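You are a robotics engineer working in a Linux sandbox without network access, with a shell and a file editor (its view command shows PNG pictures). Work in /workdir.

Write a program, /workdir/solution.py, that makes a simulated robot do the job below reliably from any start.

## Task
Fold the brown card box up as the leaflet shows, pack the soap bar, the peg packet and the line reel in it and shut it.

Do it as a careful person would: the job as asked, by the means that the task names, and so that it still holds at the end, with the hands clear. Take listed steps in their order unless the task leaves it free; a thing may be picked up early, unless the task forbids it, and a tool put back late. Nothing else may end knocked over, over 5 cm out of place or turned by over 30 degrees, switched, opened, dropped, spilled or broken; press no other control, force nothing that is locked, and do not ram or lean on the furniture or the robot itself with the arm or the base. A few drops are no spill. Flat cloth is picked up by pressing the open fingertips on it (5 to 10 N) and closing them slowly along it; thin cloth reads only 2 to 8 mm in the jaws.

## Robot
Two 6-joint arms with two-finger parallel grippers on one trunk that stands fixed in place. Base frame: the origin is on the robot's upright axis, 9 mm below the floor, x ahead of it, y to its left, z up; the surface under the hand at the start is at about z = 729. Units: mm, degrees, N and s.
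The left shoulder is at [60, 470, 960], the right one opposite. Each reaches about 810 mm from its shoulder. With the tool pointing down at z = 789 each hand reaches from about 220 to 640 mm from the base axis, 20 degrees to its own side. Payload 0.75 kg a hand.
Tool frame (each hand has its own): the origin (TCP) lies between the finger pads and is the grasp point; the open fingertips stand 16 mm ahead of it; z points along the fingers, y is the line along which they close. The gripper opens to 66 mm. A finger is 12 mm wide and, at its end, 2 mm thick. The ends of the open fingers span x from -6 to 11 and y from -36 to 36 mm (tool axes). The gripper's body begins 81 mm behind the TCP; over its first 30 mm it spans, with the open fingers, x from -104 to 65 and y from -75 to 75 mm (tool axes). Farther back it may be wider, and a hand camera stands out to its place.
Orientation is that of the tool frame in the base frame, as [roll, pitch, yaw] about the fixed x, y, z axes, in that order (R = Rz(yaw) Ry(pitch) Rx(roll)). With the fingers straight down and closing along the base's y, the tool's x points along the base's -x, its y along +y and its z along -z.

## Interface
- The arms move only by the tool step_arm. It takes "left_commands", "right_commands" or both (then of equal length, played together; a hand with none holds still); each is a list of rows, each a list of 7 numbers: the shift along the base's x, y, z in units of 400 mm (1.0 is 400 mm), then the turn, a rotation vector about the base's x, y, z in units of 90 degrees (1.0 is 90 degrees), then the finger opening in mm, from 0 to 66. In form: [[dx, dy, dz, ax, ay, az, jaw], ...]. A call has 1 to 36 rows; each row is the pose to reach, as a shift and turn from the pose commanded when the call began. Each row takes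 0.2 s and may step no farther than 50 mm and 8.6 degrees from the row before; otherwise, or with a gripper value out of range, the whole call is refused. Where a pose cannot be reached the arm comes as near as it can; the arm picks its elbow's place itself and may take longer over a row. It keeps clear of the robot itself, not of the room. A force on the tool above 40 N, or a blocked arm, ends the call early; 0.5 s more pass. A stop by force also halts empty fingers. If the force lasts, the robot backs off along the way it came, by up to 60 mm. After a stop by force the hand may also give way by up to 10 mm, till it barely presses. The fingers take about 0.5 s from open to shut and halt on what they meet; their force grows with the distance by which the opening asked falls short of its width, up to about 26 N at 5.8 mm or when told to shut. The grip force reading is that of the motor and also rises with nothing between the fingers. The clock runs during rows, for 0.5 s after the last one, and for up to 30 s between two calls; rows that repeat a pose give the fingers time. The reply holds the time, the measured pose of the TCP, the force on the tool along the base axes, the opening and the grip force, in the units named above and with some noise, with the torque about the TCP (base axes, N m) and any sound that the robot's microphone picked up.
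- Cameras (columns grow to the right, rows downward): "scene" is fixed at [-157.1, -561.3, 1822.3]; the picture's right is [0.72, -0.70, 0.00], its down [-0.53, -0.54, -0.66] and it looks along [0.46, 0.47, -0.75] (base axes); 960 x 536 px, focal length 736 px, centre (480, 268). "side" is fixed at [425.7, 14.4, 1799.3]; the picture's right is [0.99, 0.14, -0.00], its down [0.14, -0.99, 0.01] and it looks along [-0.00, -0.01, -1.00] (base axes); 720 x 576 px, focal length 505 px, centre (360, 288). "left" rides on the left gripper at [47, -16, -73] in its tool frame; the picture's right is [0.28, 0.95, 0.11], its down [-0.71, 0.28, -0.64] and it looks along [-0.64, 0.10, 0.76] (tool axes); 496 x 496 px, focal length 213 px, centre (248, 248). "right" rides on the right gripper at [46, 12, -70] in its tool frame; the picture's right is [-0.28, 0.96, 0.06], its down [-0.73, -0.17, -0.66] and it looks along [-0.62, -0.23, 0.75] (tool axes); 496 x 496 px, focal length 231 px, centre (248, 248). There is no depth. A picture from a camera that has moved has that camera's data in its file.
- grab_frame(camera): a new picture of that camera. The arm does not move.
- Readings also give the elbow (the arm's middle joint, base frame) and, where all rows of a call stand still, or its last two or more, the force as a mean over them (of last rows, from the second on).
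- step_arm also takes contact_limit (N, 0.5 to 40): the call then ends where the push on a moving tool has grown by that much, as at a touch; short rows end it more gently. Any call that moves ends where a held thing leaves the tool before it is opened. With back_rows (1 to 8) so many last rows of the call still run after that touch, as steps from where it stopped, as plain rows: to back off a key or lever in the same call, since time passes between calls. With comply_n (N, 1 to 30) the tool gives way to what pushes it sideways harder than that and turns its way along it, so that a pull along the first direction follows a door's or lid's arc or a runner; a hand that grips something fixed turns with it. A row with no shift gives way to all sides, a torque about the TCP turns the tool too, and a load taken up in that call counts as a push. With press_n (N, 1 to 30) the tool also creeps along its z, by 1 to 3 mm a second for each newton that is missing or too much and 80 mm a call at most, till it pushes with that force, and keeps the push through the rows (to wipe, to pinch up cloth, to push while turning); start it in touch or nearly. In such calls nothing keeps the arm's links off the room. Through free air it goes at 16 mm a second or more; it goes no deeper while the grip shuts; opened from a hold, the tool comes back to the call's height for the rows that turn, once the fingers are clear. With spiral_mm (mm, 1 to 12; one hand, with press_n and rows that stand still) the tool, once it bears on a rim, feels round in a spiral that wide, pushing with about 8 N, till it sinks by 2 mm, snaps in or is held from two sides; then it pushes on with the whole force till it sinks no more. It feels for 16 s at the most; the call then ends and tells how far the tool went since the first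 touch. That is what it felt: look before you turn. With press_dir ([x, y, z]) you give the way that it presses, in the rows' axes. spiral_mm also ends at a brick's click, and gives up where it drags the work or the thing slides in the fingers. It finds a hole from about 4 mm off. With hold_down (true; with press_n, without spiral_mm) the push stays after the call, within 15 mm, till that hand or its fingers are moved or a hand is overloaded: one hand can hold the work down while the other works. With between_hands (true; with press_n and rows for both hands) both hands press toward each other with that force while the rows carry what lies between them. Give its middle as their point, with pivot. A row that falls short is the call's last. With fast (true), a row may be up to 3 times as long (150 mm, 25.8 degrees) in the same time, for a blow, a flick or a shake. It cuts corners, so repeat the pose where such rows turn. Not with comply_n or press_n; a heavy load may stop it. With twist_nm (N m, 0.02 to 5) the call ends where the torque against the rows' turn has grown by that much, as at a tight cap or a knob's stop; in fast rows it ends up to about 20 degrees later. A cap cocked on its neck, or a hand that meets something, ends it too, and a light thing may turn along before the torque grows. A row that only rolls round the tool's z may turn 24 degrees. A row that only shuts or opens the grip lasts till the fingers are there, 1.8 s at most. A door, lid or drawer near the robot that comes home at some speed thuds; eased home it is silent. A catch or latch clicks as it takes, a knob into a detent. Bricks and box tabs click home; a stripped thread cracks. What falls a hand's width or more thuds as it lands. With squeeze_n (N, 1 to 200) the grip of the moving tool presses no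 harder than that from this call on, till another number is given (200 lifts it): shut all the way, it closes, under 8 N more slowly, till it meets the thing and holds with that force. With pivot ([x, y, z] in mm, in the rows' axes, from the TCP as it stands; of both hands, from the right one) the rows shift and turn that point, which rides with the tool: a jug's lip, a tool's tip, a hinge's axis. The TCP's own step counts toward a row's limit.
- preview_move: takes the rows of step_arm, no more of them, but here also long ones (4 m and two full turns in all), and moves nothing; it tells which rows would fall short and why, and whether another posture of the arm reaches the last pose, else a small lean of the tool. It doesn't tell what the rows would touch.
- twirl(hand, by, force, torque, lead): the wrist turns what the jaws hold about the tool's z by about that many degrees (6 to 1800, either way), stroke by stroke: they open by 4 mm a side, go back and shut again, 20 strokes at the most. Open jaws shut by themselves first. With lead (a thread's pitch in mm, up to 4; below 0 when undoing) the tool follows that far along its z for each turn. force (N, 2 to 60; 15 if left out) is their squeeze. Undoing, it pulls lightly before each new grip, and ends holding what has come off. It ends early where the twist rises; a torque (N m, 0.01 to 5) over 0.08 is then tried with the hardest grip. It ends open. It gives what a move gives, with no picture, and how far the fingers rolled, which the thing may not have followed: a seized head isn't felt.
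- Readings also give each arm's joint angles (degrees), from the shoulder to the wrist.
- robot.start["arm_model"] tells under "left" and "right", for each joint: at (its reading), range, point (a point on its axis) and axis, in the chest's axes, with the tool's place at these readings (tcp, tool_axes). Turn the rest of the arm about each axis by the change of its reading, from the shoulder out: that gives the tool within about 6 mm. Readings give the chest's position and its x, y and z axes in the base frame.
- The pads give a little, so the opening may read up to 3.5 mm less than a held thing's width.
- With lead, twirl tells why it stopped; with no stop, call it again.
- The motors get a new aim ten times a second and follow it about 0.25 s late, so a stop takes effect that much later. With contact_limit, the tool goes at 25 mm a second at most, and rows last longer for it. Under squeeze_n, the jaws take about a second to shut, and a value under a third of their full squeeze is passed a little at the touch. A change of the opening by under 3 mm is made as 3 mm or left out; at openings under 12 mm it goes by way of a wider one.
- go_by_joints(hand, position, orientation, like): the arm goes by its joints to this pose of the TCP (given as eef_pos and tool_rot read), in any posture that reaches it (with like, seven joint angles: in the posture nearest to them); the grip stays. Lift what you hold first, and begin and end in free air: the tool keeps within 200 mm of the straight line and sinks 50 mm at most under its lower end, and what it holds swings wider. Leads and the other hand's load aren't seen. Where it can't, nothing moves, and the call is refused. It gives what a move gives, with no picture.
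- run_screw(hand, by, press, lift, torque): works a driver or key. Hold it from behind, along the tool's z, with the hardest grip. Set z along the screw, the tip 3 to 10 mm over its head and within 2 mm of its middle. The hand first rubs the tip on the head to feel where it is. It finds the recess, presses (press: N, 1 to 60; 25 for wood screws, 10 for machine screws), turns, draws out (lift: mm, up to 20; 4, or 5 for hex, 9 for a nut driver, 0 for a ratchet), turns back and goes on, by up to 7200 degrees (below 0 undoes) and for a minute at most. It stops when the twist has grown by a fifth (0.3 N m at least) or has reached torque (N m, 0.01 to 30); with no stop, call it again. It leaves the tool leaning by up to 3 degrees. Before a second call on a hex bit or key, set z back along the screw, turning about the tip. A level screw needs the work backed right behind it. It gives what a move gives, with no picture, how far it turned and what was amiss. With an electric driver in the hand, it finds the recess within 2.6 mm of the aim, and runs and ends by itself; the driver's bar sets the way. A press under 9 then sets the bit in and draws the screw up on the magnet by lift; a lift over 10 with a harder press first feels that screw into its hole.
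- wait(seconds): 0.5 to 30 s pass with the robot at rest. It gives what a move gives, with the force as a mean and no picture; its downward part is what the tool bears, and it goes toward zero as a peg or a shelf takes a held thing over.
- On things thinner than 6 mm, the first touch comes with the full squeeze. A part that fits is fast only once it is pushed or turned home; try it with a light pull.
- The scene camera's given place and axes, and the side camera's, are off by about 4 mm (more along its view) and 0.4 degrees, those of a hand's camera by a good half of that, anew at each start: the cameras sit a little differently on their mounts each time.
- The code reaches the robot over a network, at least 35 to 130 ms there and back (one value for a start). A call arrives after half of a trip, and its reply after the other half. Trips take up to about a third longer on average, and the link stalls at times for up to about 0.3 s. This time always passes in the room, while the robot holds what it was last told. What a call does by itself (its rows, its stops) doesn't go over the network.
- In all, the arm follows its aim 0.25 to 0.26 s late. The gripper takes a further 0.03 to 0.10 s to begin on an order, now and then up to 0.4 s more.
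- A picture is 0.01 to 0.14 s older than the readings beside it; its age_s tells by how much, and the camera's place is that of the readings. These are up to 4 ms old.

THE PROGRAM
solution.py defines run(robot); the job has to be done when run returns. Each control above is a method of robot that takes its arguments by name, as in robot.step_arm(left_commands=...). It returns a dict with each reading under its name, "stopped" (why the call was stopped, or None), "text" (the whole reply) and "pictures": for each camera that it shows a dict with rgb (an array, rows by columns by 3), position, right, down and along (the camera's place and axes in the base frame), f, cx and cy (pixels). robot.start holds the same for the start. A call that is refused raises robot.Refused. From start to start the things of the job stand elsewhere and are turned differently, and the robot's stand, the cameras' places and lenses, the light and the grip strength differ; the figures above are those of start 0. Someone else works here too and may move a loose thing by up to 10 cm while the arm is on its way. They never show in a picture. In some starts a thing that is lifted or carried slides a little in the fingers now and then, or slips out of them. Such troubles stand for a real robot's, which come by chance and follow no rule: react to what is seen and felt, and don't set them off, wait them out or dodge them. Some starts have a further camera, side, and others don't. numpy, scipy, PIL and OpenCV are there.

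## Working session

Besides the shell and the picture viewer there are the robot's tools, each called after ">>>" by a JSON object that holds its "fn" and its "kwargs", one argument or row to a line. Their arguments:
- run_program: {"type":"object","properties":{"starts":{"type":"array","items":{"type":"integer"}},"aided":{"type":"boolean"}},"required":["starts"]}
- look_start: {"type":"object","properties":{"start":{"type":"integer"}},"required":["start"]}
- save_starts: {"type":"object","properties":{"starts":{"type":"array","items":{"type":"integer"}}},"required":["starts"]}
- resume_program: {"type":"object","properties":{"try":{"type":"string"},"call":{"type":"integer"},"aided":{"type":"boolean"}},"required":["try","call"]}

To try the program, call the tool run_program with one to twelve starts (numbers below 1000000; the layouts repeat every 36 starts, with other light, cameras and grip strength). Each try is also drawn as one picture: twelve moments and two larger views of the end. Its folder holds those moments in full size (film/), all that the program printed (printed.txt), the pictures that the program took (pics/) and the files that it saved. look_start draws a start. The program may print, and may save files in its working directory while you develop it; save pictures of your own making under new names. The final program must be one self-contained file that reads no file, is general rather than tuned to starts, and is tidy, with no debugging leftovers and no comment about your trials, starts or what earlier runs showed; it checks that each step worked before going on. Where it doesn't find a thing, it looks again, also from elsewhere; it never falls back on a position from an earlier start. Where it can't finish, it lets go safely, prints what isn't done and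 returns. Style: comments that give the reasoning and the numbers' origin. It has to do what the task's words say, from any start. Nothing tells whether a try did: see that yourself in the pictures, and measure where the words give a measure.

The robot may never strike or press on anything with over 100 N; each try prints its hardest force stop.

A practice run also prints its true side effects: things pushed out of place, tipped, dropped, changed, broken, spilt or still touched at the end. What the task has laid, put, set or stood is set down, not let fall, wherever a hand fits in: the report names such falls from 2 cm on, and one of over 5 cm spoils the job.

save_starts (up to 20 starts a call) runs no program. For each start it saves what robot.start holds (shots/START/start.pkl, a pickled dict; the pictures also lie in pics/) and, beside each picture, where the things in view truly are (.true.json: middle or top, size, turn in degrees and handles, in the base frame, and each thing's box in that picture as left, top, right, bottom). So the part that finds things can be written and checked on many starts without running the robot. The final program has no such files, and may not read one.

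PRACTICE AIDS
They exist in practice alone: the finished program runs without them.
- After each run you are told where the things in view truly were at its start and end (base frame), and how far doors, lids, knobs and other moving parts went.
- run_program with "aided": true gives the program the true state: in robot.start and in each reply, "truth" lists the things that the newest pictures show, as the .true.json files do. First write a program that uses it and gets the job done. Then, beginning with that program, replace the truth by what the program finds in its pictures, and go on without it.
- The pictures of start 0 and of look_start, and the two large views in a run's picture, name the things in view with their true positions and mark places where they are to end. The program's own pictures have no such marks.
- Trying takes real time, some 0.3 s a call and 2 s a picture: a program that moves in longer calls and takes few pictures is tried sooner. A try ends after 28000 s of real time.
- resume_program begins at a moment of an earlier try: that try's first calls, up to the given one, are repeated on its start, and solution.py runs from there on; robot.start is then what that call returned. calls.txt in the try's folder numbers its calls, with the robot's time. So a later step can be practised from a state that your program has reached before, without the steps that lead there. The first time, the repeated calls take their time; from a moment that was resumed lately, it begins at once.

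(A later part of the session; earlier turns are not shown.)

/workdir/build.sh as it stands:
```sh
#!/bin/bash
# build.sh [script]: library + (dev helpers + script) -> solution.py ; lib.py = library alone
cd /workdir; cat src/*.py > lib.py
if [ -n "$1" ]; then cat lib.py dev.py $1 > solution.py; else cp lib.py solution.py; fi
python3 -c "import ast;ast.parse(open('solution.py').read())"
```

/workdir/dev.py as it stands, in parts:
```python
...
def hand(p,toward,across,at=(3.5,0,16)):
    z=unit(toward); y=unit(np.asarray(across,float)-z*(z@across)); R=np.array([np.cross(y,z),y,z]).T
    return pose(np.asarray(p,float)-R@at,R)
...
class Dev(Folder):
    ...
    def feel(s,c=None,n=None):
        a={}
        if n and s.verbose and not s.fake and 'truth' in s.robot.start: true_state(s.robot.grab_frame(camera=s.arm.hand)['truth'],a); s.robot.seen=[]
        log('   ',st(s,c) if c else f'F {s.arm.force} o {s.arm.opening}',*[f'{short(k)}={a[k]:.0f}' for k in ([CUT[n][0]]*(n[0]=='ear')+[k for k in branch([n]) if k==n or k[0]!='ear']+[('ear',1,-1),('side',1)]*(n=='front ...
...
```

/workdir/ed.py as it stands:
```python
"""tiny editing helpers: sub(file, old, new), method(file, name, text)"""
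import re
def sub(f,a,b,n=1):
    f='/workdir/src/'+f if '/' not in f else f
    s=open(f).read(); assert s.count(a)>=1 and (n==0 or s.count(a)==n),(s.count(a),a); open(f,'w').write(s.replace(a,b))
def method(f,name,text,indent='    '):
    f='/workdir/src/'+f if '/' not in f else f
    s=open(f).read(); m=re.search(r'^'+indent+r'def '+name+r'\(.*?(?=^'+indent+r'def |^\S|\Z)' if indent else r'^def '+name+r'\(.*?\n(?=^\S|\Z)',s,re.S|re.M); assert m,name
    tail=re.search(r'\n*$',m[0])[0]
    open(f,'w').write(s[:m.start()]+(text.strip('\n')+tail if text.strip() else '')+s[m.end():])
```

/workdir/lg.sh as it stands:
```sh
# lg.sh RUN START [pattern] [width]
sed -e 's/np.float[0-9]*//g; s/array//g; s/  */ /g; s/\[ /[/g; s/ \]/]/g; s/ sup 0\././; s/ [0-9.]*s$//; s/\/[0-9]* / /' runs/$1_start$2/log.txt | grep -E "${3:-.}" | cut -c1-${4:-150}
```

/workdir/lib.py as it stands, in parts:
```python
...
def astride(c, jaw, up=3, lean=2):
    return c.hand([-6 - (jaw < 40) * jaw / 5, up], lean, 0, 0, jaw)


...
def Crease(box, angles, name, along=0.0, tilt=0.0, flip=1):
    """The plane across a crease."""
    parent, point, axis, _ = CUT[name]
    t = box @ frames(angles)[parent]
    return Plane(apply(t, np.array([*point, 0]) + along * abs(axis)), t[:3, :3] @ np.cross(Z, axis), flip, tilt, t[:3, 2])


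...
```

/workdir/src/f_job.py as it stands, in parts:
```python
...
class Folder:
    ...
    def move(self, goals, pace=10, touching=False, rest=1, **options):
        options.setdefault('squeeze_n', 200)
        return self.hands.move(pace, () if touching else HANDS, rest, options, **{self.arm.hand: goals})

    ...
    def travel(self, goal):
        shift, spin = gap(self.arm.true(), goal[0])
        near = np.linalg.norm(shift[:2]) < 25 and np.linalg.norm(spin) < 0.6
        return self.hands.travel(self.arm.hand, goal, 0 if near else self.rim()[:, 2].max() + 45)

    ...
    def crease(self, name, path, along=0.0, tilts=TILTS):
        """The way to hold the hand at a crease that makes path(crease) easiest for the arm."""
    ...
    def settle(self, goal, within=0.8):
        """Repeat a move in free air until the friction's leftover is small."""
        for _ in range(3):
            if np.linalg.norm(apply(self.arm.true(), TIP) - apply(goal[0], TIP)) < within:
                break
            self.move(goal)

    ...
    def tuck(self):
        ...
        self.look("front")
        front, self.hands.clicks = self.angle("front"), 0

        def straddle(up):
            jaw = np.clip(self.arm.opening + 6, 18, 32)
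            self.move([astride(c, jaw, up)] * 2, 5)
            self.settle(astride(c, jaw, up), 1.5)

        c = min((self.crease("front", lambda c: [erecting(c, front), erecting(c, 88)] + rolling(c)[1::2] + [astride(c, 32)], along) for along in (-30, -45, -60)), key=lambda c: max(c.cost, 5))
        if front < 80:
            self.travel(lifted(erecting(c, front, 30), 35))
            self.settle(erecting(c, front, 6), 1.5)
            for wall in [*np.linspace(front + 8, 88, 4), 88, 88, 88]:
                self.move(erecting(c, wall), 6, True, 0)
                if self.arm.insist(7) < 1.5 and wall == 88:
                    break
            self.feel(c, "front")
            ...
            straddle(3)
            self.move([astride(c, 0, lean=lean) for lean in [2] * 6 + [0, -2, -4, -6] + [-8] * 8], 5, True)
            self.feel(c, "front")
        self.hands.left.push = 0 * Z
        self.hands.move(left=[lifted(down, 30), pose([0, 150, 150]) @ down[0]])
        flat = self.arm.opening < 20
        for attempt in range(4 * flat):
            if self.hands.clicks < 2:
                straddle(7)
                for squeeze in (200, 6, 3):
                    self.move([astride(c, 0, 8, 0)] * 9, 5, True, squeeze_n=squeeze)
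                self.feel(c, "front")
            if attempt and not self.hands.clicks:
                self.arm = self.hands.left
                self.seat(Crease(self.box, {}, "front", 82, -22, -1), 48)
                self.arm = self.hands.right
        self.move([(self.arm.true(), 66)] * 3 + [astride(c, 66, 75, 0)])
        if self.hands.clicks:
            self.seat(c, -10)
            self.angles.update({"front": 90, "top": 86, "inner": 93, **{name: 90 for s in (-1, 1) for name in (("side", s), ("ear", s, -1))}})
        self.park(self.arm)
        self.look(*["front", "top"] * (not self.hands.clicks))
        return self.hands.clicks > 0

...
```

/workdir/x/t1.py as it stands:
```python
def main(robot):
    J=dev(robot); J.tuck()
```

```bash
cd /workdir && sh lg.sh 117 1 '' 170 | sed 's/e+-=.*s+=[0-9]*//' | tail -22; ls runs/117_start1/film | tr '\n' ' '
```

```text
resumed 1001.9_274.2_187.0_862.6_319.7_-471.8_959.1 [1001.9 274.3 187.1 862.7 319.8 -471.8 959.1]
562 t1014 front [315.6 133.3] 33.6 inner=72 top=11 front=46 | err 1.3 inner-3 top+3.73
 # crease front 16.3 (10, -1)
 # crease front 5.8 (10, -1)
 # crease front 3.0 (10, -1)
 in -47.1,81.7 out 3.3,39.2 (85.1) P [-2.2 4.7 -0.4] F [4.6 1.3 -1.] o 65.9 g 0.1 front=87 top=11 inner=72  clicks 0
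 MOVE 1037.2 row 2 (right hand): the held thing left the tool; the commanded [] 2 [267. 241. 724.] [304. 42. 746.]
 in -28.4,7.8 out 1.2,8.2 (81.6) P [-2.8 4.1 -1.2] F [-4.6 -19.2 6.8] o 29.6 g 7.2 front=90 top=22 inner=130  clicks 0
 in -27.5,4.0 out 2.2,-0.2 (-4.8) P [0. 0. 0.] F [3.3 18.1 -0.8] o 30.0 g 31.7 front=90 top=16 inner=134  clicks 0
 in -19.7,5.3 out 3.0,2.0 (34.0) P [0. 0. 0.] F [3.5 14.4 -6.6] o 22.9 g 30.1 front=90 top=28 inner=132  clicks 0
 in -24.5,3.7 out 4.4,-0.4 (-5.2) P [0. 0. 0.] F [3.5 13.8 -8.7] o 29.2 g 32.7 front=90 top=13 inner=138  clicks 0
 in -29.9,4.4 out 4.8,-0.5 (-5.6) P [0. 0. 0.] F [6.9 22.6 -8.9] o 35.1 g 32.9 front=88 top=11 inner=131  clicks 0
 in -10.7,2.0 out 4.4,-0.1 (-1.5) P [0. 0. 0.] F [6.7 7.3 -5.4] o 15.2 g 25.5 front=91 top=45 inner=126  clicks 0
 in -5.3,4.0 out 3.9,2.9 (36.6) P [0. 0. 0.] F [8.3 -0.3 -0.9] o 9.2 g 32.4 front=90 top=58 inner=122  clicks 0
 in -10.2,4.9 out -1.0,4.9 (101.3) P [0. 0. 0.] F [6.6 14.3 -0.2] o 9.2 g 4.6 front=90 top=59 inner=120  clicks 0
 in -10.4,8.9 out -1.9,8.9 (102.0) P [0. 0. 0.] F [6.4 14.4 -5.8] o 8.5 g 23.6 front=90 top=59 inner=121  clicks 0
 in -2.3,56.1 out -2.3,56.1 (92.3) P [0. 0. -10.] F [-6.4 2.8 17.9] o 0.0 g 22.4 front=90 top=59 inner=120  clicks 0
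 in -9.2,7.0 out -0.0,7.0 (90.1) P [0. 0. 0.] F [6.3 13.3 0.2] o 9.2 g 4.6 front=90 top=59 inner=120  clicks 0
 in -2.3,55.8 out -2.3,55.8 (92.4) P [0. 0. -10.] F [-1.6 0.4 15.7] o 0.0 g 22.3 front=90 top=60 inner=120  clicks 0
 in -10.0,7.6 out -1.9,7.6 (104.1) P [0. 0. 0.] F [6.3 14.1 -5.8] o 8.1 g 23.2 front=90 top=59 inner=121  clicks 0
 in -2.2,55.7 out -2.2,55.7 (92.2) P [0. 0. -10.] F [-3.8 1.6 17.4] o 0.0 g 22.6 front=90 top=59 inner=120  clicks 0
675 t1200 front [309.5 134.4] 33.2 inner=82 top=32 front=52 | err 0.5 inner+18 top-21.72 1.5s BAD
00_0s.png 01_43s.png 02_107s.png 03_152s.png 04_212s.png 05_301s.png 06_468s.png 07_660s.png 08_817s.png 09_957s.png 10_1127s.png 11_1201s.png 
```

```bash
cd /workdir && cat > /tmp/e.py <<'EOF'
from ed import *
F='f_job.py'
method(F,'seat','''
    def seat(self, arm, c, lean, meanwhile=None):
        """Press on the front wall's top with shut fingers, which drives the tabs down."""
        away, working, self.arm = c.hand([-4 - 2 * lean, 90], lean, 0), self.arm, arm
        self.travel(away)
        self.settle(c.hand([-5, 64], lean, 0))
        self.move(c.hand([-5, 54], lean, 0), 3, True, 0)
        arm.push = -7 * Z
        self.move([c.hand([-5, 52.5], lean, 0)] * 3, 3, True)
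        self.feel(c, "front")
        self.arm = working
        if meanwhile:
            meanwhile()
        arm.push = 0 * Z
        self.hands.move(15, **{arm.hand: [c.hand([-5, 66], lean, 0), away]})
''')
sub(F,'''                straddle(7)
                for squeeze in (200, 6, 3):
                    self.move([astride(c, 0, 8, 0)] * 9, 5, True, squeeze_n=squeeze)
                self.feel(c, "front")
            if attempt and not self.hands.clicks:
                self.arm = self.hands.left
                self.seat(Crease(self.box, {}, "front", 82, -22, -1), 48)
                self.arm = self.hands.right
''','''                straddle(7)
                if attempt and not self.hands.clicks:
                    self.seat(self.hands.left, Crease(self.box, {}, "front", 82, -22, -1), 48, squeeze)
                else:
                    squeeze()
''')
sub(F,'''        c = min((self.crease("front"''','''        def squeeze():
            for force in (200, 6, 3):
                self.move([astride(c, 0, 8, 0)] * 9, 5, True, squeeze_n=force)
                self.feel(c, "front")

        c = min((self.crease("front"''')
sub(F,'self.seat(c, -10)','self.seat(self.arm, c, -10)')
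EOF
python3 /tmp/e.py; ./build.sh x/t1.py
```

```text
(no output)
```

>>> {"fn": "resume_program", "kwargs": {
  "try": "116_start1",
  "call": 552,
  "aided": true
}}

```text
start 1: the program ran to its end; ended at 1105 s after 69 calls; force stops 0; side effects: none; picture: runs/118_start1/film.png
truly, at the start (base frame, mm): brown card box middle [383.0, 274.0, 712.0], turned 31.0 degrees; soap bar middle [397.0, -5.0, 725.0], turned 52.0 degrees; brown card box inside top [383.0, 276.0, 713.0], turned 31.0 degrees; peg packet middle [440.0, -62.0, 726.0], turned 53.0 degrees; line reel middle [451.0, -174.0, 726.0], turned -112.0 degrees; brown card box right side middle [489.0, 337.0, 712.0], turned to -0.0 degrees (shut 90.0, open 0.0); brown card box right back ear middle [430.0, 435.0, 712.0], turned to 0.0 degrees (shut 90.0, open 0.0); small white tray middle [430.0, -88.0, 717.0], turned -158.0 degrees; brown card box left front ear middle [337.0, 113.0, 712.0], turned to -0.0 degrees (shut 90.0, open 0.0); brown card box back wall middle [325.0, 373.0, 712.0], turned to -0.0 degrees (shut 90.0, open 0.0); brown card box right front ear middle [547.0, 238.0, 712.0], turned to -0.0 degrees (shut 90.0, open 0.0); card box leaflet middle [718.0, 343.0, 843.0], turned -82.0 degrees; brown card box front wall middle [442.0, 176.0, 712.0], turned to -0.0 degrees (shut 90.0, open 0.0); brown card box right lid wing middle [363.0, 527.0, 712.0], turned to 0.0 degrees (shut 90.0, open 0.0); brown card box wall top middle [457.0, 151.0, 712.0], turned to -0.0 degrees (shut 90.0, open 0.0); brown card box lid middle [269.0, 467.0, 712.0], turned to -0.0 degrees (shut 90.0, open 0.0)
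truly, at the end (base frame, mm): brown card box middle [305.0, 135.0, 712.0], turned 31.0 degrees; soap bar middle [408.0, -18.0, 725.0], turned 53.0 degrees; brown card box inside top [304.0, 136.0, 714.0], turned 31.0 degrees; peg packet middle [451.0, -74.0, 726.0], turned 54.0 degrees; line reel middle [463.0, -184.0, 726.0], turned -111.0 degrees; brown card box inner wall middle [357.0, 47.0, 771.0], turned to 83.9 degrees (shut 90.0, open 0.0); brown card box wall top middle [367.0, 30.0, 755.0], turned to 12.8 degrees (shut 90.0, open 0.0); brown card box front wall middle [358.0, 44.0, 732.0], turned to 52.0 degrees (shut 90.0, open 0.0); brown card box right front ear middle [408.0, 94.0, 738.0], turned to 86.7 degrees (shut 90.0, open 0.0); brown card box left front ear middle [291.0, 25.0, 738.0], turned to 86.3 degrees (shut 90.0, open 0.0); brown card box right side middle [388.0, 184.0, 738.0], turned to 89.1 degrees (shut 90.0, open 0.0); brown card box left side middle [221.0, 85.0, 738.0], turned to 88.6 degrees (shut 90.0, open 0.0); small white tray middle [446.0, -104.0, 717.0], turned -157.0 degrees; brown card box right back ear middle [318.0, 247.0, 738.0], turned to 81.5 degrees (shut 90.0, open 0.0); brown card box left back ear middle [201.0, 176.0, 738.0], turned to 84.8 degrees (shut 90.0, open 0.0); brown card box back wall middle [247.0, 234.0, 712.0], turned to -0.0 degrees (shut 90.0, open 0.0)
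truly, parts that move: brown card box right side turns from 90 (shut) to 0 (open) degrees: -0 at the start, -0 to 90.1 on the way, 89.1 at the end; brown card box right back ear turns from 90 (shut) to 0 (open) degrees: 0 at the start, 0 to 84 on the way, 81.5 at the end; brown card box left front ear turns from 90 (shut) to 0 (open) degrees: -0 at the start, -0 to 90 on the way, 86.3 at the end; brown card box back wall turns from 90 (shut) to 0 (open) degrees: -0 at the start, -0 to 1.2 on the way, -0 at the end; brown card box right front ear turns from 90 (shut) to 0 (open) degrees: -0 at the start, -0 to 90 on the way, 86.7 at the end; brown card box front wall turns from 90 (shut) to 0 (open) degrees: -0 at the start, -0 to 90.5 on the way, 52 at the end; brown card box right lid wing turns from 90 (shut) to 0 (open) degrees: 0 at the start, 0 to 0.3 on the way, 0.3 at the end; brown card box wall top turns from 90 (shut) to 0 (open) degrees: -0 at the start, -0 to 27.8 on the way, 12.8 at the end
```

```bash
cd /workdir && sh lg.sh 118 1 '' 170 | sed 's/e+-=.*s+=[0-9]*//; s/P \[0. 0. 0.\]//' | tail -n +6
```

```text
 in -46.6,81.5 out 3.9,39.2 (84.4) P [-3. 2.4 0.5] F [10.8 6.2 -5.7] o 65.9 g 0.0 front=85 top=11 inner=72  clicks 0
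 MOVE 1039.4 row 2 (right hand): the held thing left the tool; the commanded [] 2 [267. 243. 724.] [307. 38. 740.]
 in -26.7,6.4 out 0.7,7.0 (83.9) P [-2.1 1.7 -2.1] F [-1.5 -10. 5.2] o 27.4 g 3.3 front=90 top=28 inner=128  clicks 0
 in -27.8,3.8 out 1.9,-0.4 (-10.8)  F [3.2 20.3 -7.2] o 30.0 g 29.7 front=90 top=17 inner=134  clicks 0
 in -24.6,3.8 out 3.6,-0.3 (-5.3)  F [1.9 16.3 -9.] o 28.5 g 31.5 front=90 top=16 inner=136  clicks 0
 in -20.3,5.1 out 2.7,1.8 (33.6)  F [6.2 15.7 -0.9] o 23.3 g 30.1 front=90 top=28 inner=133  clicks 0
 in -25.5,3.5 out 3.4,-0.4 (-7.0)  F [6.3 19.2 -8.5] o 29.2 g 28.3 front=90 top=11 inner=140  clicks 0
 in -31.5,4.5 out 3.3,-0.4 (-7.2)  F [7.5 24.7 -10.2] o 35.1 g 33.0 front=88 top=11 inner=131  clicks 0
 in -21.8,3.7 out 6.4,-0.1 (-0.8)  F [5.3 18.7 -7.3] o 28.5 g 30.8 front=90 top=13 inner=139  clicks 0
618 t1105 front [312.3 135.1] 30.6 inner=84 top=13 front=52 | err 0.4 inner-25 top-6 front+14.62 1.5s BAD
```

```bash
cd /workdir; ls; wc -l src/*.py dev.py
```

```text
__pycache__
an1.py
an10.py
an11.py
an12.py
an13.py
an14.py
an15.py
an16.py
an17.py
an18.py
an19.py
an2.py
an20.py
an21.py
an22.py
an23.py
an24.py
an25.py
an26.py
an27.py
an28.py
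an29.py
an3.py
an4.py
an5.py
an6.py
an7.py
an8.py
an9.py
build.sh
cal.pkl
dev.py
ed.py
fake.py
kin.py
last.py
lg.sh
lib.py
logs.sh
mont.py
pics
pk.py
runs
shots
show.sh
solution.py
src
start0
state
state_old
util.py
v
x
   84 src/a_base.py
  242 src/b_arm.py
  251 src/c_model.py
  223 src/d_eyes.py
   46 src/d_goods.py
   85 src/e_fold.py
  682 src/f_job.py
  144 dev.py
 1757 total
```

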